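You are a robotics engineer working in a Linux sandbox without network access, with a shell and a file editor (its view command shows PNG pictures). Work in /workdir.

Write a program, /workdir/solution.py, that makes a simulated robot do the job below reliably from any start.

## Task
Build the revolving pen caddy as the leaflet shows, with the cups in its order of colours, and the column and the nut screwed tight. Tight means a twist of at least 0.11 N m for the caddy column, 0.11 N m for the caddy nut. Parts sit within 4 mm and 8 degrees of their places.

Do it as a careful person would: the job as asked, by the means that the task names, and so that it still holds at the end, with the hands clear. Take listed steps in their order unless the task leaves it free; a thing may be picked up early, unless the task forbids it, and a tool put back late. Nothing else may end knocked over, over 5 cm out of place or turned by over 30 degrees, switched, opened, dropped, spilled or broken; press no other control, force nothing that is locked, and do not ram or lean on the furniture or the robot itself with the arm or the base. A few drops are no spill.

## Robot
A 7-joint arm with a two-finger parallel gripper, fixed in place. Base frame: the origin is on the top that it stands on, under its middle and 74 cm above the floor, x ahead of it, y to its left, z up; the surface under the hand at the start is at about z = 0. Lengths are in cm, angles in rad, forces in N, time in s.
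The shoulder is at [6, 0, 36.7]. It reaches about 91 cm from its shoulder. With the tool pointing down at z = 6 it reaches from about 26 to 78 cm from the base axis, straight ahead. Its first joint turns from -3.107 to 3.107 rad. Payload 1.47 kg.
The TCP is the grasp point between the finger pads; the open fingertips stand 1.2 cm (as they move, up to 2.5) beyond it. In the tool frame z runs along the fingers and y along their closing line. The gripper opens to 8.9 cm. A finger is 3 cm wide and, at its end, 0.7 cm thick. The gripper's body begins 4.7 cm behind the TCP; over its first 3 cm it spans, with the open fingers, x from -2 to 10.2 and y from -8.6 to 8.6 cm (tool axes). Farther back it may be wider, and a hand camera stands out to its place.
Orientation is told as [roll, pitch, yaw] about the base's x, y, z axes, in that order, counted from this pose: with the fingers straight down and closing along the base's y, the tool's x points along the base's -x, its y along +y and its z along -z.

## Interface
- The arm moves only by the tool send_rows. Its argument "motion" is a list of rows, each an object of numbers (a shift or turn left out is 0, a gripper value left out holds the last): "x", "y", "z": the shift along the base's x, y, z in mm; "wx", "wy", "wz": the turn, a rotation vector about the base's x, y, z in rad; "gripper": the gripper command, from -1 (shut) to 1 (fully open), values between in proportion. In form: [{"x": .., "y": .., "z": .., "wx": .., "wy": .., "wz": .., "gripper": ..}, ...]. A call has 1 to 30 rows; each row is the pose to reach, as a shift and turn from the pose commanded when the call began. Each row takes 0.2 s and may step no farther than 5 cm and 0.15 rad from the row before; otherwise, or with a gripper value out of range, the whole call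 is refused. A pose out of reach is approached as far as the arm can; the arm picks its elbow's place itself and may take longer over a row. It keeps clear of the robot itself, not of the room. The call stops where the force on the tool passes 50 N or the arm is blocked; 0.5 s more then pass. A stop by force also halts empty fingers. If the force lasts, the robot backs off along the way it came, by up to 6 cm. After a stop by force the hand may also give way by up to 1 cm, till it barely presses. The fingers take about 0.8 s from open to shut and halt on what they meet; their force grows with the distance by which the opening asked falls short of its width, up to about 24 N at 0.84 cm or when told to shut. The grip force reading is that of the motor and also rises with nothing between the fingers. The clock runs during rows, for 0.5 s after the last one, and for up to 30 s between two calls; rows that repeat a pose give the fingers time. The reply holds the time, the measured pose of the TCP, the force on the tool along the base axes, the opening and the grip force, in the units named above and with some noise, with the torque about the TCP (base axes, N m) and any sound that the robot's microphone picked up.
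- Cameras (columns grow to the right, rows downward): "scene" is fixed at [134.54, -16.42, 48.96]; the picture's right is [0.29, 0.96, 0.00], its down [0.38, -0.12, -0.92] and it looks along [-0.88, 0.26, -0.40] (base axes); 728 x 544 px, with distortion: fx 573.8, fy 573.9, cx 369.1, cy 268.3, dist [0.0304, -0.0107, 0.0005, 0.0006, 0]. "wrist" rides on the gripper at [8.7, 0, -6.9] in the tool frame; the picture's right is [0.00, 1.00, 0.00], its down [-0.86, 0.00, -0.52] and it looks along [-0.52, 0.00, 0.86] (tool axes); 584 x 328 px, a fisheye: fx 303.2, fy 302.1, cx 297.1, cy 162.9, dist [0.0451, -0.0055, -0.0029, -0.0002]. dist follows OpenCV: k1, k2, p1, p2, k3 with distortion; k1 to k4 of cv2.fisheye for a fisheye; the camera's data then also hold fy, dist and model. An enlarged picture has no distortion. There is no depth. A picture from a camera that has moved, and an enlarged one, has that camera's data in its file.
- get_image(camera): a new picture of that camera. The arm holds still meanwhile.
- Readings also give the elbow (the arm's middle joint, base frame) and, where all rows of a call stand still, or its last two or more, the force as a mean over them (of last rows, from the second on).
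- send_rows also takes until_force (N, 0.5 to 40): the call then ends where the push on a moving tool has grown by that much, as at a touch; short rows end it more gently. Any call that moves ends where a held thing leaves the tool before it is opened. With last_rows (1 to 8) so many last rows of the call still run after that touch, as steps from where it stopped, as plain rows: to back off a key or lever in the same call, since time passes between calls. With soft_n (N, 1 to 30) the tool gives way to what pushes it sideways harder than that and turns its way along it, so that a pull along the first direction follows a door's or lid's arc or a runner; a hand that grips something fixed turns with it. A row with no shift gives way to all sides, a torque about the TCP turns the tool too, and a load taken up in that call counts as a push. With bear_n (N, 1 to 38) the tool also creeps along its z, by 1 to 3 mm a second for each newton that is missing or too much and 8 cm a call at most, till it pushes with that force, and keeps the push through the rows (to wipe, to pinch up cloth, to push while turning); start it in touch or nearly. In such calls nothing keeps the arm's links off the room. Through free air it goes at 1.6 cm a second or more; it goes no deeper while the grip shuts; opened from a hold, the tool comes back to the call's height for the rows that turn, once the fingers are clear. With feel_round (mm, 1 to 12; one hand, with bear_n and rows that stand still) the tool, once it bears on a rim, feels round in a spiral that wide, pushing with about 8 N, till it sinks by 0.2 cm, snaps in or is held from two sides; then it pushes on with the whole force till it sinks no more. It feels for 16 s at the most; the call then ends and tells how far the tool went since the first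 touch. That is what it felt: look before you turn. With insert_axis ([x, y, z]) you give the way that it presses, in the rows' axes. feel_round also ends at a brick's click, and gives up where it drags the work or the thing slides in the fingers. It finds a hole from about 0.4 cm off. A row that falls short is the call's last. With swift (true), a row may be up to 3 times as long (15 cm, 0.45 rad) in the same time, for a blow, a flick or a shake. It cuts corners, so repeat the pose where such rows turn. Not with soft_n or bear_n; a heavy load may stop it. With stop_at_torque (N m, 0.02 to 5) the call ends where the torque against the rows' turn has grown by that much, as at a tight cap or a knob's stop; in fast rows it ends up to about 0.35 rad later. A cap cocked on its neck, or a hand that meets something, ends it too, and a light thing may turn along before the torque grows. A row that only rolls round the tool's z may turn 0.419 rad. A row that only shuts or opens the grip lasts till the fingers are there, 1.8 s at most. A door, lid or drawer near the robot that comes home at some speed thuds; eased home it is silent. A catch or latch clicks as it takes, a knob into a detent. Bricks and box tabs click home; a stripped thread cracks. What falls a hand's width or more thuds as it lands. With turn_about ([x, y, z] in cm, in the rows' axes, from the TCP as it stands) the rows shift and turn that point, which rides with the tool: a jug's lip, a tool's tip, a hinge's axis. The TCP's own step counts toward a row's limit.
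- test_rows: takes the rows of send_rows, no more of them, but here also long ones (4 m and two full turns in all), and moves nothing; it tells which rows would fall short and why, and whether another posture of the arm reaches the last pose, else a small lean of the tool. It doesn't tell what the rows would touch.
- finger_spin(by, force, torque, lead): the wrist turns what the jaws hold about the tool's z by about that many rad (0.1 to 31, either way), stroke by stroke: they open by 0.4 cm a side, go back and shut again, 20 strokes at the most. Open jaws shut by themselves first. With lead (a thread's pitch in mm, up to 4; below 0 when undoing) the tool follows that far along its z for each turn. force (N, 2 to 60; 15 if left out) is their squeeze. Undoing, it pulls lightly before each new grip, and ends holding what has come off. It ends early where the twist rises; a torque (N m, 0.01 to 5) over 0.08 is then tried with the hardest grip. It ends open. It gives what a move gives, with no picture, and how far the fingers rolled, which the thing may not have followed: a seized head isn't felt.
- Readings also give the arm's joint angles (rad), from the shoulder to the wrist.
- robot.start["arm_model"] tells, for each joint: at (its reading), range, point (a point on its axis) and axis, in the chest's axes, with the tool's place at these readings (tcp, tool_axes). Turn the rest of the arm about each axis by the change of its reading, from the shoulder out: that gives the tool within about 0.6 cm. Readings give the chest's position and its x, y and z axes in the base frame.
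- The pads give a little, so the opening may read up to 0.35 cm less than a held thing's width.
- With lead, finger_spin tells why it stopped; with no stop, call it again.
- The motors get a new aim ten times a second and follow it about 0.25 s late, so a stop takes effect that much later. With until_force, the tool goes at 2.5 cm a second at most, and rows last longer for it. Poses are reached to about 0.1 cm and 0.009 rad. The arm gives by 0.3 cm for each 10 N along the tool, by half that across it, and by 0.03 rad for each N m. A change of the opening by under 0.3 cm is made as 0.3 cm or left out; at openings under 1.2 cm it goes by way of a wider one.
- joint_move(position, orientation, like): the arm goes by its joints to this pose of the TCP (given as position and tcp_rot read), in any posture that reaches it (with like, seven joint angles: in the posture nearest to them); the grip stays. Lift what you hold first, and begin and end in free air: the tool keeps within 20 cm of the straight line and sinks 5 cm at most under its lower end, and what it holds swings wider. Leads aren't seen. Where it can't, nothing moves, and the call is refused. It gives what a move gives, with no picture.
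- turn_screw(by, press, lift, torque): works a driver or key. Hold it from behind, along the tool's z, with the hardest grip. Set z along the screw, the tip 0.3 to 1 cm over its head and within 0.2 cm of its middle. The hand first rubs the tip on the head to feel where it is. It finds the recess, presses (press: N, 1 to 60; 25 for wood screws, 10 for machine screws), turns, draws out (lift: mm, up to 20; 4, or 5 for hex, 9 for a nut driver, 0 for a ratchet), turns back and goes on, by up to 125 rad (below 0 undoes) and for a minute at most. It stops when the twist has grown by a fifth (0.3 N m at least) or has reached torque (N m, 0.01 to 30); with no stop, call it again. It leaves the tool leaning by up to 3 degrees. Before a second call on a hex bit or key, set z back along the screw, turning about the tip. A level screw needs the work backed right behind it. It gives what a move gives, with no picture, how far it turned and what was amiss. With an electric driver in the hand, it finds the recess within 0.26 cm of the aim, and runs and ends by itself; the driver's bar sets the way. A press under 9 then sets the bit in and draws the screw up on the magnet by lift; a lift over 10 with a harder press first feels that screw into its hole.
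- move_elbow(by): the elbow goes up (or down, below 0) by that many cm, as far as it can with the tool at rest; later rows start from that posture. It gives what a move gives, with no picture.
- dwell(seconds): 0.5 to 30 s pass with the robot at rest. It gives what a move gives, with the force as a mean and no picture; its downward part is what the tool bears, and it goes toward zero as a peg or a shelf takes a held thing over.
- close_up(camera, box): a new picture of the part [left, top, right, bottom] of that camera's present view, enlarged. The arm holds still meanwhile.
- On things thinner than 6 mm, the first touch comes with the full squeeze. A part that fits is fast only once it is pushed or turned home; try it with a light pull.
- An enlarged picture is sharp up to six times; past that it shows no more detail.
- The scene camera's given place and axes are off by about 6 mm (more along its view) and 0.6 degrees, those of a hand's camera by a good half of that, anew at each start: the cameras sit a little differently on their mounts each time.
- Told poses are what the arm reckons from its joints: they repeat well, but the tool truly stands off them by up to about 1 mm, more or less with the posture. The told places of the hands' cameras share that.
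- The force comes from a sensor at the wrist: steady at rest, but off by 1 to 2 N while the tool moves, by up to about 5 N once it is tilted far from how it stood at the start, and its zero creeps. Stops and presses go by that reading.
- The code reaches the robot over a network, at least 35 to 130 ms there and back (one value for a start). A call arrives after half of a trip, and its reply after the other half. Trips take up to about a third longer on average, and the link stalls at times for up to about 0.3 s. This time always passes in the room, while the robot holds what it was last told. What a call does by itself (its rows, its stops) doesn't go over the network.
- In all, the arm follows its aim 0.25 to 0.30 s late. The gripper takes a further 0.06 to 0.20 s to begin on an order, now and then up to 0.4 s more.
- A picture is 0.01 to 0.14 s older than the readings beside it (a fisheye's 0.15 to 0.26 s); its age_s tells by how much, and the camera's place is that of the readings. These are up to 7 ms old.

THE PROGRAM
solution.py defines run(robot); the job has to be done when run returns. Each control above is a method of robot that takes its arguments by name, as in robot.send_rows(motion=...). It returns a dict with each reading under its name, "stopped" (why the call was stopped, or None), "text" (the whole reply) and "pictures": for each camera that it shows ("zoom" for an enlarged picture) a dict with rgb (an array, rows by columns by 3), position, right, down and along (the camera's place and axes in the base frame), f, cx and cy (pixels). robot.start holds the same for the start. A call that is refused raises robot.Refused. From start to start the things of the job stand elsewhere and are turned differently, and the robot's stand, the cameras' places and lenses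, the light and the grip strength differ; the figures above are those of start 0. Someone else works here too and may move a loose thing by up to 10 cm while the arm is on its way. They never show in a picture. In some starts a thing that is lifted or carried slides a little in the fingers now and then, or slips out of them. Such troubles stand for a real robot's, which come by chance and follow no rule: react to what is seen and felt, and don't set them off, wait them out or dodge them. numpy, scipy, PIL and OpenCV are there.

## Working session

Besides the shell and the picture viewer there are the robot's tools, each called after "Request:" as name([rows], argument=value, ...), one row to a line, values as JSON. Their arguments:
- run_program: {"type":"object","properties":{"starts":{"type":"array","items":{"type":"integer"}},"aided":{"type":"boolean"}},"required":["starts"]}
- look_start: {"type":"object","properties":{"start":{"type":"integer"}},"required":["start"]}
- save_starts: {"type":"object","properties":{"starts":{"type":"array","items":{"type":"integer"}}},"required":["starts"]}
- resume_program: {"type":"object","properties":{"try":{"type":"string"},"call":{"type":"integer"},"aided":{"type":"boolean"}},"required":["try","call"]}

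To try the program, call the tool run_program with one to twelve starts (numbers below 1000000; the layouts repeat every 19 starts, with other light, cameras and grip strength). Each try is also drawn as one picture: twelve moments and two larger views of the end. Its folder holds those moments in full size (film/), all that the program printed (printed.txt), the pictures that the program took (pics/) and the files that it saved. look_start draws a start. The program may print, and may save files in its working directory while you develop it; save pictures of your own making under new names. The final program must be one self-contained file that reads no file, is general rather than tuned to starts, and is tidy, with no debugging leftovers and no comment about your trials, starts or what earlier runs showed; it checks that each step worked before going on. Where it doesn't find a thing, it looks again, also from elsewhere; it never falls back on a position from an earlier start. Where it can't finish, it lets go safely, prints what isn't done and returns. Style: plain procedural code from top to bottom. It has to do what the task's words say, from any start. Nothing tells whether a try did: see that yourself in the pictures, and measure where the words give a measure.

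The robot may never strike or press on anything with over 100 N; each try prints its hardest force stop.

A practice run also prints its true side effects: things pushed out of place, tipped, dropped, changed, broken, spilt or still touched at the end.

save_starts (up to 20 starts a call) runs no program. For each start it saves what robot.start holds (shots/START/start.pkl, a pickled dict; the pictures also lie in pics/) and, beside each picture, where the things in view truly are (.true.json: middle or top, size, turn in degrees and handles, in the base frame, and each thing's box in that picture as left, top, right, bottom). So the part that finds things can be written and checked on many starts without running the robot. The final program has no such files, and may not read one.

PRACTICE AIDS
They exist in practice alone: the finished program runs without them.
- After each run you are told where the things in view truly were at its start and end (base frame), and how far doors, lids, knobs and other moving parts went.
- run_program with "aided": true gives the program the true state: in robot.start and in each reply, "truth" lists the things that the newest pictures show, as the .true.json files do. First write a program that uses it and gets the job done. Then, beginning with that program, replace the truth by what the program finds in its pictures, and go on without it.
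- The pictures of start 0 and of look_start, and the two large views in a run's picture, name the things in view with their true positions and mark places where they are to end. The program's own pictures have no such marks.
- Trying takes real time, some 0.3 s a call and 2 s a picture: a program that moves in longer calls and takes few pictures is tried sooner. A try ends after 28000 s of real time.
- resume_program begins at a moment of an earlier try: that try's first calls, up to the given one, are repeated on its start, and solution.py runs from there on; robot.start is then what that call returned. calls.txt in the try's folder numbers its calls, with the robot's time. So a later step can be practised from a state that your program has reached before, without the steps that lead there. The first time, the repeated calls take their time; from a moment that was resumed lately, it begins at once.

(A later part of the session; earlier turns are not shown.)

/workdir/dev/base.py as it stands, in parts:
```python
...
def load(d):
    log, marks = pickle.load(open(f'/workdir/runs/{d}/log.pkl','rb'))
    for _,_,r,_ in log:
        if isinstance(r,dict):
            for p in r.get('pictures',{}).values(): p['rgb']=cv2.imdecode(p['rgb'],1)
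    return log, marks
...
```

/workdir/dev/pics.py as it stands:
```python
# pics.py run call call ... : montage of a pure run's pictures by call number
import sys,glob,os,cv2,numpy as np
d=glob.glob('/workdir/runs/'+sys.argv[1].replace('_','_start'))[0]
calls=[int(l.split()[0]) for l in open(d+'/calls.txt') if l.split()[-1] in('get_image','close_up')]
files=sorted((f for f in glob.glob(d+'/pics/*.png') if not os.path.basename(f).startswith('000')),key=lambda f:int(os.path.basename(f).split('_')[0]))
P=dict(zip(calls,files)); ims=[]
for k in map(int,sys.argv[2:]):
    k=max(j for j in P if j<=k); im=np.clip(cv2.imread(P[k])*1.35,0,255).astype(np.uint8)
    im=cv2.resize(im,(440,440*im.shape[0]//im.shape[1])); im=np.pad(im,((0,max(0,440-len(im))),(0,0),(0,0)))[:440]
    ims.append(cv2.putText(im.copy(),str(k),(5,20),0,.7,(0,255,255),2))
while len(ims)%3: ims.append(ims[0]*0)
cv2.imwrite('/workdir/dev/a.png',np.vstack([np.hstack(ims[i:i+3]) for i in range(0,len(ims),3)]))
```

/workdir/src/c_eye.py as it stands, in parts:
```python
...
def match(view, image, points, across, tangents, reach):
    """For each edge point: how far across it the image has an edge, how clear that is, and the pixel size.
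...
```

View /workdir/dev/a.png

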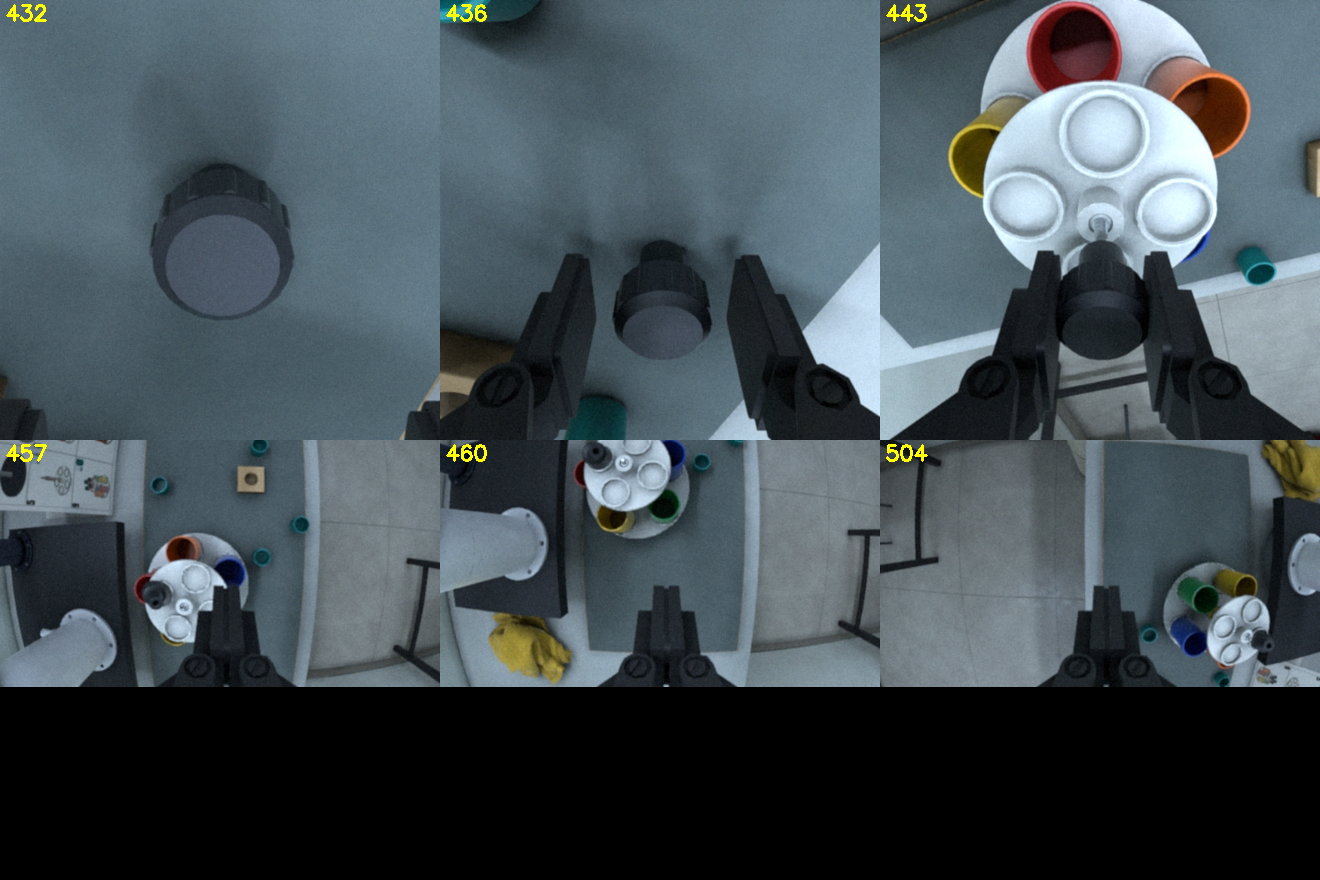

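```bash
cd /workdir; cat > dev/spins2.py <<'EOF'
import pickle,glob,sys,re
for d in sorted(glob.glob('/workdir/runs/0[12][346]_*')):
    try: LOG,SNAP,G=pickle.load(open(d+'/log2.pkl','rb'))
    except Exception: continue
    ev=open(d+'/events.txt').read().split('\n')
    out=[]
    for l in ev:
        m=re.match(r'\s*(\d+) lower (%s) (\S+) (\S+)'%sys.argv[1],l)
        if m:
            k=int(m[1]); r=LOG[k][2]
            out.append('h %s %s F%s T%s n%d'%(m[3],m[4][0],r['contact_force'],r['wrist_torque'],len(LOG[k][1]['motion'])))
        m=re.match(r'\s*(\d+) screw_down (\S+) (\S+)',l)
        if m and out and not out[-1].startswith('end'): out.append('end '+m[3])
    print(d[-12:],' | '.join(out)[:230])
EOF
python dev/spins2.py nut
```

```text
/013_start39 h -0.12 T F[0.7, 0.3, 0.6] T[0.01, 0.08, 0.01] n7 | h 0.07 T F[0.1, 0.7, 0.6] T[-0.06, 0.03, 0.02] n7 | h 0.51 T F[-0.4, 0.2, 0.8] T[-0.1, 0.0, 0.0] n11 | end -0.14
/013_start40 
/013_start41 
/013_start43 
/013_start44 h -0.00 T F[-1.5, 1.4, -0.7] T[-0.16, -0.05, 0.2] n7 | end 0.15 | h 0.67 T F[1.5, 2.7, -3.2] T[-0.04, 0.12, -0.01] n12 | end 0.08
/013_start47 h -0.15 T F[-0.8, -0.6, 0.0] T[0.12, -0.08, -0.1] n7 | h 0.59 T F[-0.5, -0.2, 0.7] T[0.03, -0.12, 0.04] n11 | end 0.15
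/013_start48 
/013_start52 h -0.04 T F[1.0, -0.2, 1.4] T[-0.11, 0.04, 0.08] n7 | h -0.20 T F[0.8, 0.1, 1.6] T[-0.06, 0.16, 0.02] n7 | h 0.58 T F[1.0, 0.9, 1.3] T[-0.07, 0.14, 0.0] n12 | end -0.13
/013_start56 h -0.14 T F[-2.1, 1.3, 0.2] T[-0.18, -0.13, 0.32] n7 | h 0.57 T F[0.6, 0.2, 1.1] T[-0.19, 0.1, 0.03] n12 | end -0.04
/013_start57 
/013_start74 h -0.06 T F[-0.7, -0.2, 0.7] T[0.03, -0.11, 0.04] n7 | h -0.14 T F[-0.9, -0.4, 1.1] T[0.03, -0.08, -0.06] n7 | h 0.64 T F[-0.6, -0.5, 0.6] T[0.06, 0.0, 0.03] n11 | end 0.03
/014_start76 
/014_start78 
/014_start79 h -0.08 T F[0.0, -0.3, 0.1] T[0.0, -0.07, 0.01] n7 | h -0.04 T F[-0.1, -0.1, 0.8] T[0.01, -0.03, 0.01] n7 | h 0.11 T F[-0.1, 0.1, 0.4] T[0.0, -0.02, 0.03] n7 | h 0.84 T F[0.0, -0.4, 0.5] T[-0.02, 0.08, 0.02] n12 | end 0.27
/014_start81 h -0.09 T F[-0.6, -0.7, 1.0] T[0.09, -0.09, -0.01] n7 | h -0.16 T F[-0.8, -0.6, 0.8] T[0.06, -0.05, 0.07] n7 | h 0.76 T F[-1.3, -0.2, 1.1] T[0.01, -0.08, -0.02] n12 | end 0.23
/014_start83 h -0.11 T F[-1.7, -0.5, -0.3] T[0.05, -0.16, -0.02] n7 | h 0.21 T F[-2.0, -0.2, -0.2] T[-0.07, -0.14, 0.06] n7 | h 0.61 T F[-3.0, -0.1, -0.2] T[0.09, -0.32, -0.02] n12 | end -0.11
/014_start85 h 0.71 F F[0.5, 1.7, 2.7] T[-0.14, 0.21, -0.05] n5 | h 0.75 F F[1.0, 0.5, 1.9] T[-0.1, 0.14, -0.03] n5 | h -0.06 T F[1.2, 0.3, 1.2] T[-0.09, 0.18, 0.01] n7 | h 0.56 T F[0.5, 0.1, 1.2] T[-0.05, 0.03, -0.03] n12 | end 0.08
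/014_start86 h -0.10 T F[-0.2, 0.5, 1.3] T[-0.02, 0.04, -0.04] n8 | h -0.08 T F[-0.3, 0.3, 0.6] T[-0.07, 0.0, -0.01] n7 | h -0.14 T F[-0.1, 0.8, 2.0] T[0.1, 0.06, 0.01] n7 | h 0.50 T F[0.2, 0.1, 0.9] T[-0.09, 0.01, -0.03] n12 | end -0.21
/014_start87 h -0.04 T F[-0.1, -0.4, 2.1] T[0.09, -0.03, -0.02] n7 | h -0.16 T F[-2.4, -1.1, 1.4] T[0.23, -0.23, 0.29] n7 | h 0.61 T F[-0.7, 0.2, 0.7] T[0.0, -0.06, 0.03] n12 | end 0.20
/014_start89 h 0.10 T F[-1.8, 1.0, 0.4] T[-0.11, -0.22, 0.18] n7 | h 0.86 T F[-0.5, 0.6, 0.0] T[-0.17, -0.02, 0.0] n12 | end 0.38
/014_start90 h 0.10 T F[0.3, -0.5, 1.4] T[0.02, -0.01, -0.03] n7 | h -0.15 T F[-0.2, 1.2, 1.4] T[-0.19, 0.09, -0.15] n7 | h 0.59 T F[0.8, -0.4, 1.4] T[-0.02, 0.09, -0.01] n11 | end 0.05
/016_start77 h -0.09 T F[-0.2, -0.1, 0.3] T[-0.02, 0.0, -0.01] n7 | h -0.11 T F[-0.2, -0.3, 0.5] T[0.0, 0.03, -0.03] n7 | h 0.53 T F[1.9, -1.6, -0.2] T[-0.01, 0.09, 0.0] n12 | end 0.02
/016_start80 h -0.27 T F[1.5, -0.8, 3.3] T[0.03, 0.15, -0.11] n7 | h 0.58 T F[0.2, -0.2, 0.5] T[-0.09, 0.1, 0.01] n12 | end -0.12
/016_start82 h 0.02 T F[0.5, 0.5, -0.6] T[-0.14, 0.16, 0.01] n7 | end 0.41 | h 0.60 T F[0.1, -0.8, 0.2] T[0.0, 0.1, 0.01] n12 | end 0.03
/016_start84 h 0.04 T F[0.9, 1.7, 1.2] T[-0.26, 0.08, 0.19] n7 | end -0.12 | h 0.82 T F[-0.6, 0.9, 0.8] T[-0.13, 0.08, 0.01] n12 | end 0.12
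/016_start88 h 0.04 T F[0.6, -0.9, 1.8] T[0.1, 0.09, -0.11] n7 | h 0.78 T F[-0.2, -0.6, 1.0] T[0.04, 0.07, 0.01] n11 | end -0.05
/016_start91 h -0.20 T F[1.1, 1.5, 2.3] T[-0.34, 0.08, 0.17] n7 | h 0.57 T F[1.4, -1.0, -1.2] T[-0.09, 0.05, -0.01] n12 | end -0.04
/016_start92 h 0.11 T F[-0.7, -0.1, 1.4] T[0.06, -0.08, 0.0] n8 | h 0.62 T F[0.2, -1.4, 1.1] T[0.17, 0.07, 0.03] n12 | end 0.02
/016_start93 h -0.11 T F[-0.1, 0.3, 0.9] T[-0.06, 0.06, 0.0] n7 | h 0.10 T F[0.3, 0.2, 0.9] T[-0.01, 0.01, 0.03] n7 | h 0.79 T F[-0.3, 0.5, 0.9] T[-0.02, 0.07, -0.01] n12 | end 0.02
/016_start94 h -0.24 T F[1.5, 0.3, 3.1] T[-0.2, 0.22, -0.01] n7 | h 0.59 T F[-0.2, 0.4, 1.1] T[-0.08, -0.07, 0.01] n12 | end -0.15
/016_start95 h -0.13 T F[-1.1, -1.7, 1.1] T[0.2, -0.06, 0.12] n7 | end 0.02 | h 0.57 T F[-2.5, 1.2, 1.8] T[-0.02, -0.02, 0.0] n11 | end -0.07
/016_start97 h 0.00 T F[-0.7, 0.1, -1.3] T[-0.22, 0.04, 0.05] n7 | end -0.11 | h 0.80 T F[-1.1, 0.2, 0.8] T[-0.01, -0.03, 0.01] n12 | end 0.27
023_start108 h -0.17 T F[-0.3, -0.3, 0.4] T[0.04, -0.02, -0.09] n10 | end 0.07 | h 0.64 T F[0.1, 0.8, -0.5] T[-0.01, -0.04, 0.0] n15 | end 0.16
023_start109 h 0.03 T F[0.0, 0.6, 2.3] T[-0.13, -0.17, 0.04] n9 | h 0.59 T F[-1.6, -2.0, -3.0] T[-0.05, 0.04, 0.01] n16 | end 0.11
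023_start110 h -0.17 T F[1.8, -2.0, 0.9] T[0.47, 0.33, 0.29] n9 | h 0.55 T F[0.9, -1.3, 0.1] T[0.12, 0.16, 0.0] n15 | end -0.18
023_start111 h -0.07 T F[-0.2, -0.3, 0.0] T[0.04, -0.04, 0.01] n9 | end -0.09 | h -0.14 T F[-0.3, -0.1, 0.6] T[-0.02, 0.03, -0.04] n10 | h 0.56 T F[-0.5, -1.0, 0.1] T[0.02, -0.01, 0.0] n16 | end -0.05
023_start112 h -0.11 T F[-0.4, 0.0, 0.4] T[-0.02, -0.02, 0.02] n10 | h -0.17 T F[-0.1, 0.7, 1.3] T[-0.13, -0.01, 0.01] n10 | h 0.59 T F[-0.2, -0.3, 0.2] T[-0.09, -0.05, 0.02] n16 | end -0.06
023_start113 h -0.27 T F[0.5, -0.1, 2.5] T[-0.1, 0.12, -0.02] n9 | h 0.64 T F[2.6, -2.6, 0.2] T[-0.07, 0.12, 0.02] n16 | end -0.13
023_start114 h 0.04 T F[1.2, -0.6, 0.0] T[-0.04, 0.22, -0.21] n9 | end -0.04 | h 0.77 T F[-0.2, 0.4, 1.0] T[0.05, 0.02, 0.01] n16 | end 0.26
023_start219 h 1.11 F F[1.1, -0.8, 1.5] T[-0.01, 0.12, 0.02] n3 | h 0.94 F F[0.6, -0.4, 1.4] T[-0.02, 0.1, 0.03] n2 | h 1.05 F F[1.2, -0.6, 1.0] T[-0.02, 0.06, 0.04] n3 | h 1.13 F F[0.2, 0.1, 0.9] T[-0.13, 0.08, 0.06] n3 | h 1.15 F F[0.1, -0.2
023_start230 h 0.02 T F[-0.1, 0.3, 1.1] T[0.04, -0.01, 0.05] n10 | end -0.13 | h 0.50 T F[-0.5, 0.8, 0.5] T[-0.05, 0.03, 0.01] n15 | end -0.01
023_start255 h -0.16 T F[-1.2, -2.7, 5.2] T[0.23, 0.09, 0.27] n10 | end -0.16 | h 0.82 T F[-0.7, -0.4, 1.1] T[-0.06, -0.11, 0.01] n16 | end 0.09
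023_start272 h 0.00 T F[-0.6, 0.1, 1.2] T[0.07, -0.09, 0.01] n9 | end -0.08 | h 0.57 T F[-1.5, 0.1, 1.3] T[-0.05, 0.04, -0.02] n15 | end -0.15
024_start115 h -0.03 T F[-0.7, -0.2, 0.2] T[0.01, -0.12, -0.01] n10 | h 0.18 T F[0.4, 0.7, 1.2] T[-0.02, -0.12, 0.05] n9 | h 0.84 T F[-0.2, 0.0, 0.9] T[-0.06, 0.08, -0.02] n15 | end 0.31
024_start116 h -0.01 T F[0.1, 0.1, 0.3] T[-0.04, -0.03, -0.02] n10 | end -0.26 | h -0.10 T F[-0.9, 0.0, 1.2] T[0.02, -0.09, 0.03] n9 | h 0.68 T F[-0.5, 0.2, 0.2] T[0.01, -0.05, -0.02] n16 | end 0.25
024_start117 h -0.11 T F[-0.2, 0.4, 0.0] T[-0.09, -0.02, -0.01] n10 | h -0.10 T F[-0.9, 0.3, 0.1] T[-0.06, -0.11, 0.01] n9 | h -0.21 T F[-1.0, 0.0, -0.4] T[-0.12, 0.05, 0.03] n10 | h 0.62 T F[-0.1, 3.4, -1.1] T[-0.09, -0.06, -0.02] n16 | end -
024_start118 h -0.17 T F[-0.1, 0.1, 1.1] T[-0.01, -0.03, -0.02] n10 | h -0.16 T F[-0.2, 0.2, 0.8] T[0.05, -0.02, -0.02] n9 | h 0.63 T F[0.3, 0.3, 0.6] T[-0.01, -0.02, -0.03] n16 | end -0.06
024_start119 h -0.03 T F[-0.2, -0.4, 0.6] T[0.02, -0.04, 0.02] n8 | h -0.25 T F[-0.7, 0.0, 0.8] T[-0.07, -0.08, 0.1] n9 | h 0.57 T F[3.4, 2.3, -0.8] T[-0.01, -0.04, 0.01] n15 | end 0.04
024_start120 h 0.08 T F[0.7, 1.3, 2.8] T[0.03, -0.08, 0.05] n9 | end -0.19 | h 0.61 T F[0.2, -0.4, -1.4] T[0.02, -0.05, 0.03] n16 | end -0.05
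024_start121 h -0.17 T F[0.5, 0.2, -0.3] T[-0.02, 0.05, 0.0] n8 | h 0.57 F F[-0.1, 0.5, 1.3] T[-0.05, 0.12, -0.11] n10 | h 0.59 F F[0.0, 0.2, 1.0] T[-0.05, 0.11, -0.1] n10 | h 0.59 F F[0.0, 0.4, 1.4] T[-0.03, 0.13, -0.1] n11 | h -0.18 T F[-0.1
024_start122 h 0.11 T F[-0.4, -0.1, 0.4] T[0.09, 0.01, -0.01] n10 | end -0.04 | h 0.76 T F[-0.3, 0.6, 0.6] T[-0.02, 0.04, 0.02] n16 | end -0.08
024_start123 h -0.23 T F[-0.6, 0.4, 1.0] T[-0.03, 0.02, 0.06] n9 | h 0.60 T F[-1.1, 0.7, 0.7] T[-0.11, -0.13, 0.01] n16 | end 0.16
024_start124 h -0.13 T F[0.4, -2.2, 1.4] T[0.22, 0.12, 0.25] n10 | h 0.66 T F[-0.2, -0.6, 0.7] T[0.1, -0.01, 0.0] n15 | end -0.02
024_start125 h -0.10 T F[0.0, -0.3, 0.0] T[0.02, 0.01, 0.0] n10 | h -0.20 T F[0.6, -1.4, 0.6] T[0.08, 0.1, -0.1] n9 | h 0.56 T F[-0.2, -0.3, 0.3] T[0.0, 0.0, 0.04] n17 | end -0.14
```

```bash
cd /workdir; for r in 025 026 027; do echo $r; sed -n 440,449p runs/${r}_start132/calls.txt | tr '\n' ';'; echo; done
cat > dev/spins3.py <<'EOF'
import pickle,glob,sys,re
for d in sorted(glob.glob('/workdir/runs/02[34]_*')):
    LOG,SNAP,G=pickle.load(open(d+'/log2.pkl','rb'))
    ks=[k for k,l in enumerate(LOG) if l[0]=='finger_spin' and LOG[k-1][0]!='finger_spin']
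    k=ks[-1]
    print(d[-12:],' | '.join('%.1fs z%.2f n%d %s'%(LOG[j][2]['clock']-LOG[j-1][2]['clock'],LOG[j][2]['position'][2],len(LOG[j][1].get('motion',[])),re.findall(r'row \d+',LOG[j][2]['text'])) for j in range(k-3,k)))
EOF
python dev/spins3.py
```

```text
025
440 848.6 s joint_move;441 851.9 s send_rows;442 853.0 s dwell;443 853.0 s close_up;444 854.1 s send_rows;445 856.0 s send_rows;446 858.0 s send_rows;447 878.7 s finger_spin;448 880.2 s send_rows;449 881.6 s send_rows;
026
440 849.6 s joint_move;441 852.8 s send_rows;442 853.9 s dwell;443 854.0 s close_up;444 855.1 s send_rows;445 857.0 s send_rows;446 859.1 s send_rows;447 859.2 s get_image;448 923.7 s finger_spin;449 923.8 s get_image;
027
440 848.6 s joint_move;441 851.9 s send_rows;442 853.0 s dwell;443 853.0 s close_up;444 854.1 s send_rows;445 856.0 s send_rows;446 859.1 s send_rows;447 922.2 s finger_spin;448 922.3 s get_image;449 923.6 s send_rows;Traceback (most recent call last):
  File "/workdir/dev/spins3.py", line 6, in <module>
    print(d[-12:],' | '.join('%.1fs z%.2f n%d %s'%(LOG[j][2]['clock']-LOG[j-1][2]['clock'],LOG[j][2]['position'][2],len(LOG[j][1].get('motion',[])),re.findall(r'row \d+',LOG[j][2]['text'])) for j in range(k-3,k)))
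                  ~~~~~~~~~~^^^^^^^^^^^^^^^^^^^^^^^^^^^^^^^^^^^^^^^^^^^^^^^^^^^^^^^^^^^^^^^^^^^^^^^^^^^^^^^^^^^^^^^^^^^^^^^^^^^^^^^^^^^^^^^^^^^^^^^^^^^^^^^^^^^^^^^^^^^^^^^^^^^^^^^^^^^^^^^^^^^^^^^^^^^^^^^^^^^^^^^^
  File "/workdir/dev/spins3.py", line 6, in <genexpr>
    print(d[-12:],' | '.join('%.1fs z%.2f n%d %s'%(LOG[j][2]['clock']-LOG[j-1][2]['clock'],LOG[j][2]['position'][2],len(LOG[j][1].get('motion',[])),re.findall(r'row \d+',LOG[j][2]['text'])) for j in range(k-3,k)))
                                                                      ~~~~~~~~~~~^^^^^^^^^
KeyError: 'clock'
```

```bash
cd /workdir; for s in 131 136; do echo == $s; cat runs/025_start$s/printed.txt; wc -l runs/025_start$s/calls.txt; grep -n "get_image\|finger_spin" runs/025_start$s/calls.txt | awk '{print $1 ":" $4}' | cut -d: -f2,3 | tr '\n' ' '; echo; done; ls runs/025_start132/pics | head -8; cat runs/025_start132/pics/001*.json | head -30; ls dev
```

```text
== 131
Trying again: something is in the way of the yellow cup
Trying again: the collar can be neither gripped nor pushed
Trying again: the fingers missed the nut
The caddy is built.
610 runs/025_start131/calls.txt
5:get_image 8:get_image 11:get_image 14:get_image 17:get_image 20:get_image 23:get_image 73:get_image 76:get_image 79:get_image 82:get_image 181:get_image 184:get_image 187:get_image 190:get_image 235:finger_spin 236:finger_spin 435:get_image 438:get_image 441:get_image 444:get_image 496:finger_spin 497:finger_spin 498:finger_spin 
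== 136
Trying again: a part has left its seat
The caddy is built.
654 runs/025_start136/calls.txt
7:get_image 10:get_image 13:get_image 16:get_image 19:get_image 22:get_image 25:get_image 195:finger_spin 196:finger_spin 471:finger_spin 472:finger_spin 473:finger_spin 585:get_image 588:get_image 591:get_image 594:get_image 624:get_image 627:get_image 630:get_image 633:get_image 
000_scene.json
000_scene.png
000_wrist.json
000_wrist.png
006_wrist.json
006_wrist.png
009_wrist.json
009_wrist.png
a.png
b.png
base.py
col0.py
drops.py
drops2.py
e1.py
e2.py
e3.py
e4.py
e5.py
e6.py
e7.py
kin0.py
leaf.py
lib0.py
m0.png
m1.png
m2.png
m3.png
m4.png
mkmap.py
mkmap2.py
mont.py
pics.py
probe.py
resume.py
show.py
simplan.py
solution_016.py
solution_017.py
solution_024.py
solution_025.py
spins.py
spins2.py
spins3.py
stat.py
sub.py
t1.py
t10.py
t11.py
t12.py
t13.py
t14.py
t15.py
t16.py
t17.py
t18.py
t19.py
t2.py
t20.py
t21.py
t22.py
t23.py
t24.py
t25.py
t26.py
t27.py
t28.py
t29.py
t3.py
t30.py
t31.py
t32.py
t33.py
t34.py
t35.py
t36.py
t37.py
t38.py
t39.py
t4.py
t40.py
t41.py
t42.py
t5.py
t50.py
t51.py
t52.py
t53.py
t54.py
t55.py
t56.py
t57.py
t6.py
t7.py
t8.py
t9.py
t_first.py
t_held.py
t_held2.py
t_held3.py
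tail.py
v1.py
v2.pycat: 'runs/025_start132/pics/001*.json': No such file or directory
```

```bash
cd /workdir; sed -n 565,654p runs/025_start136/calls.txt | grep "close_up\|get_image" | tr '\n' ';'; python dev/pics.py 025_136 568 574 578 582 $(sed -n 595,623p runs/025_start136/calls.txt | grep close_up | awk '{print $1}' | head -8); cat runs/025_start132/pics/006_wrist.json | head -c 700; cat dev/drops2.py; cat dev/resume.py
```

```text
572 1145.0 s close_up;575 1147.7 s close_up;578 1152.3 s close_up;581 1156.1 s close_up;585 1163.1 s get_image;588 1166.5 s get_image;591 1169.2 s get_image;594 1171.7 s get_image;597 1181.2 s close_up;600 1183.7 s close_up;603 1189.1 s close_up;606 1195.8 s close_up;609 1201.4 s close_up;612 1207.7 s close_up;615 1211.7 s close_up;618 1217.3 s close_up;621 1221.9 s close_up;624 1227.1 s get_image;627 1229.7 s get_image;630 1235.7 s get_image;633 1238.5 s get_image;636 1248.3 s close_up;640 1252.7 s close_up;643 1257.8 s close_up;647 1262.0 s close_up;650 1267.5 s close_up;653 1270.8 s close_up;{"position": [37.02, 31.08, 56.01], "right": [-0.7061, -0.7081, 0.0015], "down": [-0.705, 0.7033, 0.0915], "along": [-0.0658, 0.0636, -0.9958], "f": 303.2, "cx": 297.1, "cy": 162.9, "fy": 302.1, "dist": [0.0451, -0.0055, -0.0029, -0.0002], "model": "fisheye", "age_s": 0.165}

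# ---- development only: lets some parts fall away from their spot, to practise the recovery
_lift0, _DROPS, _RNG = lift, None, None
def lift():
    global _DROPS, _RNG
    if _DROPS is None:
        _RNG = np.random.default_rng(int(abs(S['mount'].sum()) * 1e6))
        names = ['ring', 'large deck', 'collar', 'small deck', 'nut', 'pot', 'blue cup', 'green cup', 'yellow cup', 'red cup', 'orange cup']
        w = np.array([1, .7, 1, 1, 1.5, 1.5, .8, .8, .8, .8, .8])
        _DROPS = list(_RNG.choice(names, 2, replace=False, p=w / w.sum())) + ['column']
    _lift0()
    if name_of(S['held']) in _DROPS:
        _DROPS.remove(name_of(S['held']))
        n = 40
        p = S['p'] + _RNG.uniform(4, 9, (n, 1)) * turn(UP, _RNG.uniform(0, 7, n))[:, 0] + _RNG.uniform(0, 3, (n, 1)) * UP
        R = Rotation.from_rotvec(_RNG.normal(0, 0.14, (n, 3))).as_matrix() @ S['R']
        go_to_best(p, R, _RNG.uniform(0, 3, n) + np.maximum(off_board(p) + 8, 0))
        set_opening(S['opening'] + 0.8)
        note(S['robot'].dwell(seconds=1))
        raise Trouble('dev drop ' + name_of(S['held']))
_nm0 = next_moves
def next_moves(step):
    try:
        return _nm0(step)
    except Trouble:
        raise RuntimeError('dev: part not found')


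# ---- development only: goes on from a recorded state
def run(robot):
    import pickle
    log, snap, grid = pickle.load(open('/workdir/runs/014_start76/log2.pkl', 'rb'))
    now = robot.start
    robot.start = dict(log[0][2], **{k: now[k] for k in ('position', 'joint angles', 'tcp_rot', 'grip_width', 'contact_force')})
    begin(robot)
    S.update(snap[max(k for k in snap if k <= 488)]); S['clutter'] = np.float64(grid); note(now)
    S['parts'] = [dict(p, moves=0) for p in S['parts']]
    for _ in range(4):
        if 11 not in S['done']:
            try:
                advance(11)
            except Trouble as t:
                print(t); put_down(); look_again()
```

View /workdir/dev/a.png

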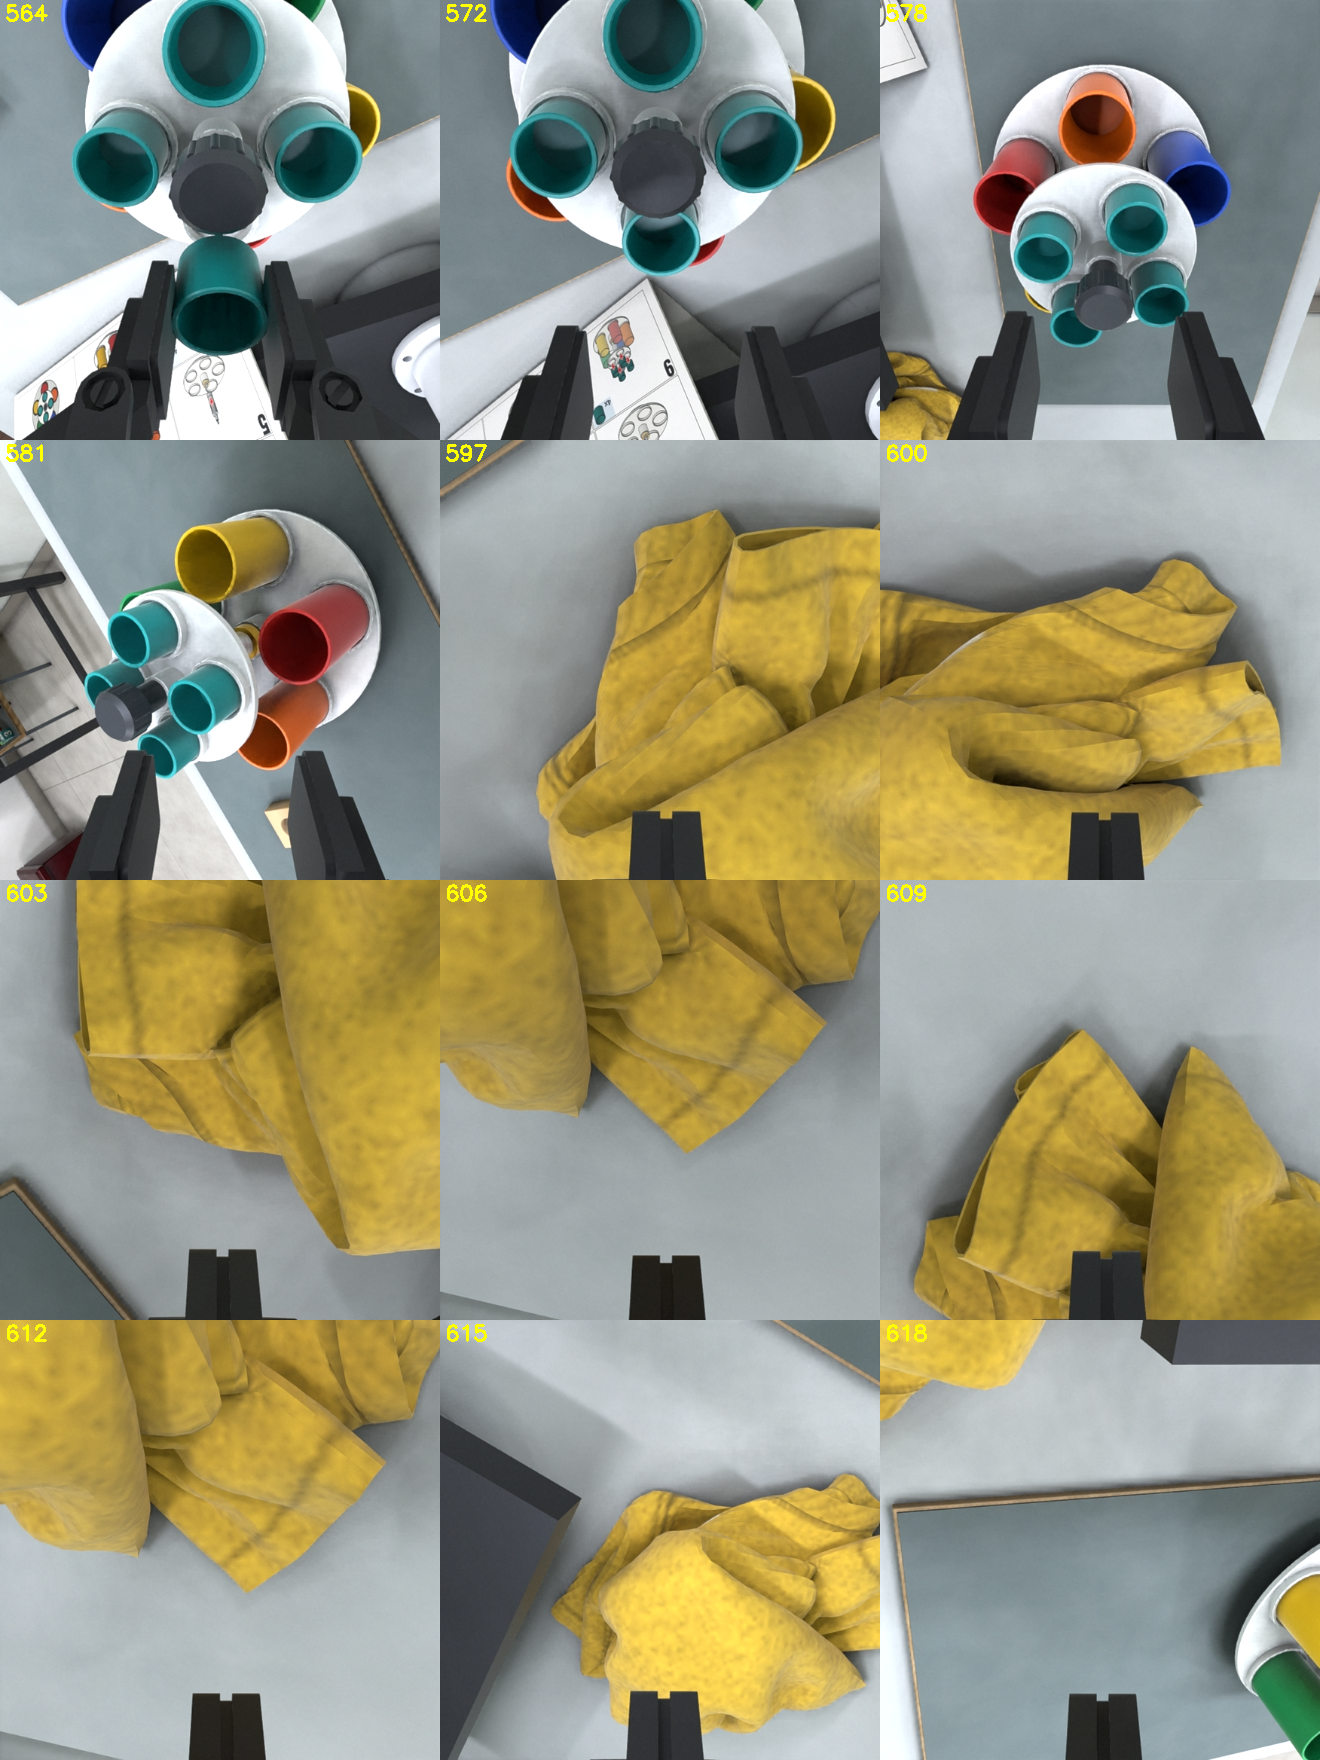

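```bash
cd /workdir; grep -h TROUBLE runs/01[46]_*/events.txt runs/02[34]_*/events.txt | sed 's/^ *[0-9]* //' | sed -E 's/(blue|green|yellow|red|orange) cup/cup/' | sort | uniq -c | sort -rn; grep -B3 "not in the fingers" runs/01[46]_*/events.txt runs/02[34]_*/events.txt | cut -c6-210
```

```text
     20 TROUBLE there is no way to grip the nut
      8 TROUBLE the fingers missed the nut
      7 TROUBLE the move was stopped: the held thing left the tool; the commanded pose is now the measured one
      7 TROUBLE the fingers missed the cup
      7 TROUBLE no part that leads on to the nut can be gripped
      6 TROUBLE the column is not where it was
      4 TROUBLE the nut won't go down
      4 TROUBLE the cup is not in the fingers
      3 TROUBLE the nut is not in the fingers
      3 TROUBLE the collar is not in the fingers
      3 TROUBLE something is in the way of the nut
      2 if _n[0] > _MAX_TROUBLES: raise RuntimeError('dev limit')
      2 TROUBLE the pot is not in the fingers
      2 TROUBLE the fingers missed the large deck
      1 TROUBLE there is no way to set the cup down
      1 TROUBLE there is no way to grip the column
      1 TROUBLE the small deck is not in the fingers
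      1 TROUBLE the ring won't go down
      1 TROUBLE the pot is not where it was
      1 TROUBLE the fingers missed the small deck
      1 TROUBLE the fingers missed the pot
      1 TROUBLE the fingers missed the column
      1 TROUBLE the fingers missed the collar
      1 TROUBLE the cup does not sit in its place
      1 TROUBLE something is in the way of the cup
014_start76/events.txt- 116 is_between_fingers True 0.85 94 [-0.09  0.01 -0.01]
014_start76/events.txt- 118 grip collar step 3 w 2.81 tilt 14.32 held [0.97 0.   2.65] [-0.25  0.   -0.97]
014_start76/events.txt- 119 STOP send_rows stopped in row 6: the held thing left the tool; the commanded pose is now the measured one
014_start76/events.txt: 119 TROUBLE the collar is not in the fingers

014_start86/events.txt- 280 is_between_fingers True 0.89 119 [ 0.04 -0.04  0.02]
014_start86/events.txt- 282 grip yellow cup step 7 w 4.79 tilt 8.02 held [0.28 0.   7.9 ] [-0.14 -0.   -0.99]
014_start86/events.txt- 283 STOP send_rows stopped in row 6: the held thing left the tool; the commanded pose is now the measured one
014_start86/events.txt: 283 TROUBLE the yellow cup is not in the fingers

014_start86/events.txt- 458 is_between_fingers True 0.82 74 [-0.02  0.15  0.  ]
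014_start86/events.txt- 460 grip nut step None w 2.97 tilt 36.63 held [-1.61  0.    3.39] [ 0.82 -0.   -0.57]
014_start86/events.txt- 461 STOP send_rows stopped in row 5: the held thing left the tool; the commanded pose is now the measured one
014_start86/events.txt: 461 TROUBLE the nut is not in the fingers

016_start80/events.txt- 194 is_between_fingers True 0.88 119 [-0.02 -0.03 -0.  ]
016_start80/events.txt- 196 grip green cup step 6 w 4.81 tilt 0.16 held [ 0.04 -0.    7.99] [-0. -0. -1.]
016_start80/events.txt- 197 STOP send_rows stopped in row 6: the held thing left the tool; the commanded pose is now the measured one
016_start80/events.txt: 197 TROUBLE the green cup is not in the fingers

016_start93/events.txt- 274 is_between_fingers True 0.84 119 [ 0.01 -0.   -0.02]
016_start93/events.txt- 276 grip green cup step 6 w 4.76 tilt 0.31 held [-0.01 -0.    8.02] [ 0. -0. -1.]
016_start93/events.txt- 277 STOP send_rows stopped in row 6: the held thing left the tool; the commanded pose is now the measured one
016_start93/events.txt: 277 TROUBLE the green cup is not in the fingers

023_start112/events.txt- 191 is_between_fingers True 0.85 123 [-0.02 -0.    0.02]
023_start112/events.txt- 193 grip blue cup step 5 w 4.75 tilt 14.21 held [ 0.77 -0.    7.68] [-0.24  0.   -0.97]
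023_start112/events.txt- 194 STOP send_rows stopped in row 6: the held thing left the tool; the commanded pose is now the measured one
023_start112/events.txt: 194 TROUBLE the blue cup is not in the fingers

023_start112/events.txt- 421 is_between_fingers True 0.85 74 [ 0.05 -0.15 -0.03]
023_start112/events.txt- 423 grip nut step None w 2.95 tilt 35.41 held [-1.57 -0.    3.52] [ 0.82  0.   -0.58]
023_start112/events.txt- 424 STOP send_rows stopped in row 6: the held thing left the tool; the commanded pose is now the measured one
023_start112/events.txt: 424 TROUBLE the nut is not in the fingers

023_start230/events.txt- 336 is_between_fingers True 0.72 465 [-0.03 -0.03  0.03]
023_start230/events.txt- 338 grip small deck step 10 w 2.16 tilt 0.21 held [-0.04  0.    3.87] [-0.  0. -1.]
023_start230/events.txt- 339 STOP send_rows stopped in row 4: the held thing left the tool; the commanded pose is now the measured one
023_start230/events.txt: 339 TROUBLE the small deck is not in the fingers

024_start118/events.txt- 346 is_between_fingers True 0.76 79 [ 0.01 -0.01  0.  ]
024_start118/events.txt- 348 grip nut step None w 2.88 tilt 44.40 held [ 1.68 -0.    3.6 ] [-0.71 -0.   -0.71]
024_start118/events.txt- 349 STOP send_rows stopped in row 6: the held thing left the tool; the commanded pose is now the measured one
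024_start118/events.txt: 349 TROUBLE the nut is not in the fingers

024_start119/events.txt- 555 is_between_fingers True 0.84 89 [-0.06  0.05 -0.03]
024_start119/events.txt- 557 grip pot step 14 w 3.20 tilt 0.31 held [ 0.01 -0.    4.07] [-0. -0. -1.]
024_start119/events.txt- 558 STOP send_rows stopped in row 5: the held thing left the tool; the commanded pose is now the measured one
024_start119/events.txt: 558 TROUBLE the pot is not in the fingers

024_start121/events.txt-  85 is_between_fingers True 0.87 98 [ 0.    0.02 -0.02]
024_start121/events.txt-  87 grip collar step None w 2.75 tilt 0.29 held [-0.03  0.    2.64] [-0.  0. -1.]
024_start121/events.txt-  88 STOP send_rows stopped in row 5: the held thing left the tool; the commanded pose is now the measured one
024_start121/events.txt:  88 TROUBLE the collar is not in the fingers

024_start121/events.txt- 222 is_between_fingers True 0.88 99 [-0.02  0.05 -0.02]
024_start121/events.txt- 224 grip collar step 3 w 2.75 tilt 8.02 held [1.01 0.   2.62] [-0.14  0.   -0.99]
024_start121/events.txt- 225 STOP send_rows stopped in row 6: the held thing left the tool; the commanded pose is now the measured one
024_start121/events.txt: 225 TROUBLE the collar is not in the fingers

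024_start123/events.txt- 482 is_between_fingers True 0.87 88 [-0.03  0.03 -0.01]
024_start123/events.txt- 484 grip pot step 13 w 3.18 tilt 0.31 held [ 0.   -0.    3.97] [ 0.01  0.   -1.  ]
024_start123/events.txt- 485 STOP send_rows stopped in row 6: the held thing left the tool; the commanded pose is now the measured one
024_start123/events.txt: 485 TROUBLE the pot is not in the fingers
```

```bash
cd /workdir; grep -l "nut won't go down\|in the way of the nut\|missed the nut" runs/01[46]_*/events.txt runs/02[34]_*/events.txt; awk '/grip nut/{f=1} f{print} /screw_down/{if(f&&n++>=0)exit}' runs/023_start219/events.txt | cut -c1-170 | head -70
```

```text
runs/014_start83/events.txt
runs/014_start86/events.txt
runs/014_start87/events.txt
runs/016_start92/events.txt
runs/023_start219/events.txt
runs/024_start121/events.txt
runs/024_start122/events.txt
 384 grip nut step None w 2.93 tilt 35.18 held [-2.17  0.    3.36] [ 0.82 -0.   -0.57]
 390 measure_held [-1.39 -0.03  2.69] [ 0.79  0.03 -0.61] 0.57
 394 lower nut 1.11 False
 398 measure_held [-1.56 -0.05  2.66] [ 0.81  0.04 -0.59] 0.55
 402 lower nut 0.94 False
 406 measure_held [-1.44 -0.01  2.69] [ 0.79  0.02 -0.61] 0.51
 410 lower nut 1.05 False
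 411 TROUBLE the nut won't go down
 416 measure_held [-1.34  0.    2.77] [ 0.79  0.01 -0.61] 0.60
 420 lower nut 1.13 False
 424 measure_held [-1.4   0.01  2.73] [ 0.79  0.   -0.61] 0.60
 428 lower nut 1.15 False
 432 measure_held [-1.37 -0.01  2.72] [ 0.79  0.01 -0.61] 0.61
 436 lower nut 1.17 False
 437 TROUBLE the nut won't go down
 442 measure_held [-1.34 -0.01  2.72] [ 0.79  0.02 -0.61] 0.60
 447 lower nut 1.19 False
 451 measure_held [-1.41 -0.01  2.77] [ 0.79  0.01 -0.61] 0.60
 456 lower nut 1.09 False
 460 measure_held [-1.43  0.02  2.79] [ 0.8  -0.01 -0.61] 0.60
 464 lower nut 1.08 False
 465 TROUBLE the nut won't go down
 470 measure_held [-1.34 -0.04  2.6 ] [ 0.79  0.03 -0.61] 0.55
 474 lower nut 1.20 False
 478 measure_held [-1.2  -0.07  2.47] [ 0.8   0.05 -0.6 ] 0.51
 481 TROUBLE something is in the way of the nut
 484 TROUBLE something is in the way of the nut
 500 refit_caddy True [49.95  6.56  0.9 ] [ 0.16 -0.7 ] 0.60 1017
 500 survey 5 missing []
 503 refit_caddy True [49.98  6.65  0.9 ] [ 0.16 -0.7 ] 0.70 609
 507 measure nut p[36.75 19.73  0.88] t0 moved [ 0.08 -0.05 -0.03]
 511 is_between_fingers True 0.82 90 [-0.07 -0.    0.03]
 513 grip nut step 11 w 2.96 tilt 0.49 held [-0.02  0.    4.03] [ 0.01  0.   -1.  ]
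 518 measure_held [-0.11 -0.1   4.01] [-0.  0. -1.] 0.77
 518 refit_caddy True [49.97  6.62  0.9 ] [ 0.16 -0.7 ] 0.63 489
 521 lower nut 0.63 True
 524 STOP finger_spin the twist at the wrist rose to the torque asked for
 524 screw_down True 0.08 [-0.05 -0.   21.09]
```

```bash
cd /workdir; sed -n 50,72p runs/025_start131/calls.txt | awk '{printf "%s:%s:%s ",$1,$2,$4}'; echo; sed -n 150,200p runs/025_start131/calls.txt | awk '{printf "%s:%s:%s ",$1,$2,$4}'; python dev/pics.py 025_131 17 20 $(sed -n 45,72p runs/025_start131/calls.txt | grep close_up | awk '{print $1}' | tail -3) 76 $(sed -n 150,200p runs/025_start131/calls.txt | grep "close_up" | awk '{print $1}' | tail -5) 187
```

```text
50:92.8:send_rows 51:94.1:dwell 52:95.9:send_rows 53:97.4:joint_move 54:101.3:send_rows 55:103.2:send_rows 56:105.8:joint_move 57:109.7:send_rows 58:112.4:send_rows 59:114.7:joint_move 60:118.5:send_rows 61:120.4:send_rows 62:122.7:joint_move 63:126.6:send_rows 64:129.3:send_rows 65:130.8:joint_move 66:134.7:send_rows 67:135.9:send_rows 68:137.2:send_rows 69:138.6:send_rows 70:140.0:send_rows 71:142.3:joint_move 72:143.4:dwell 
150:271.9:close_up 151:272.9:send_rows 152:274.3:send_rows 153:277.0:send_rows 154:278.1:send_rows 155:279.5:send_rows 156:280.6:send_rows 157:288.8:send_rows 158:289.7:send_rows 159:290.8:dwell 160:290.9:close_up 161:292.5:send_rows 162:296.6:send_rows 163:297.7:dwell 164:297.8:close_up 165:299.7:send_rows 166:300.8:dwell 167:302.7:send_rows 168:303.6:send_rows 169:307.2:send_rows 170:308.4:dwell 171:308.5:close_up 172:309.4:send_rows 173:310.8:send_rows 174:313.3:send_rows 175:314.8:send_rows 176:316.2:send_rows 177:317.3:send_rows 178:324.8:send_rows 179:328.5:joint_move 180:329.6:dwell 181:329.7:get_image 182:331.5:joint_move 183:332.6:dwell 184:332.7:get_image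 185:334.1:joint_move 186:335.2:dwell 187:335.3:get_image 188:339.5:joint_move 189:340.6:dwell 190:340.7:get_image 191:346.2:joint_move 192:347.3:dwell 193:347.4:close_up 194:349.9:send_rows 195:352.5:joint_move 196:353.6:dwell 197:353.7:close_up 198:354.9:send_rows 199:359.0:send_rows 200:360.1:dwell 
```

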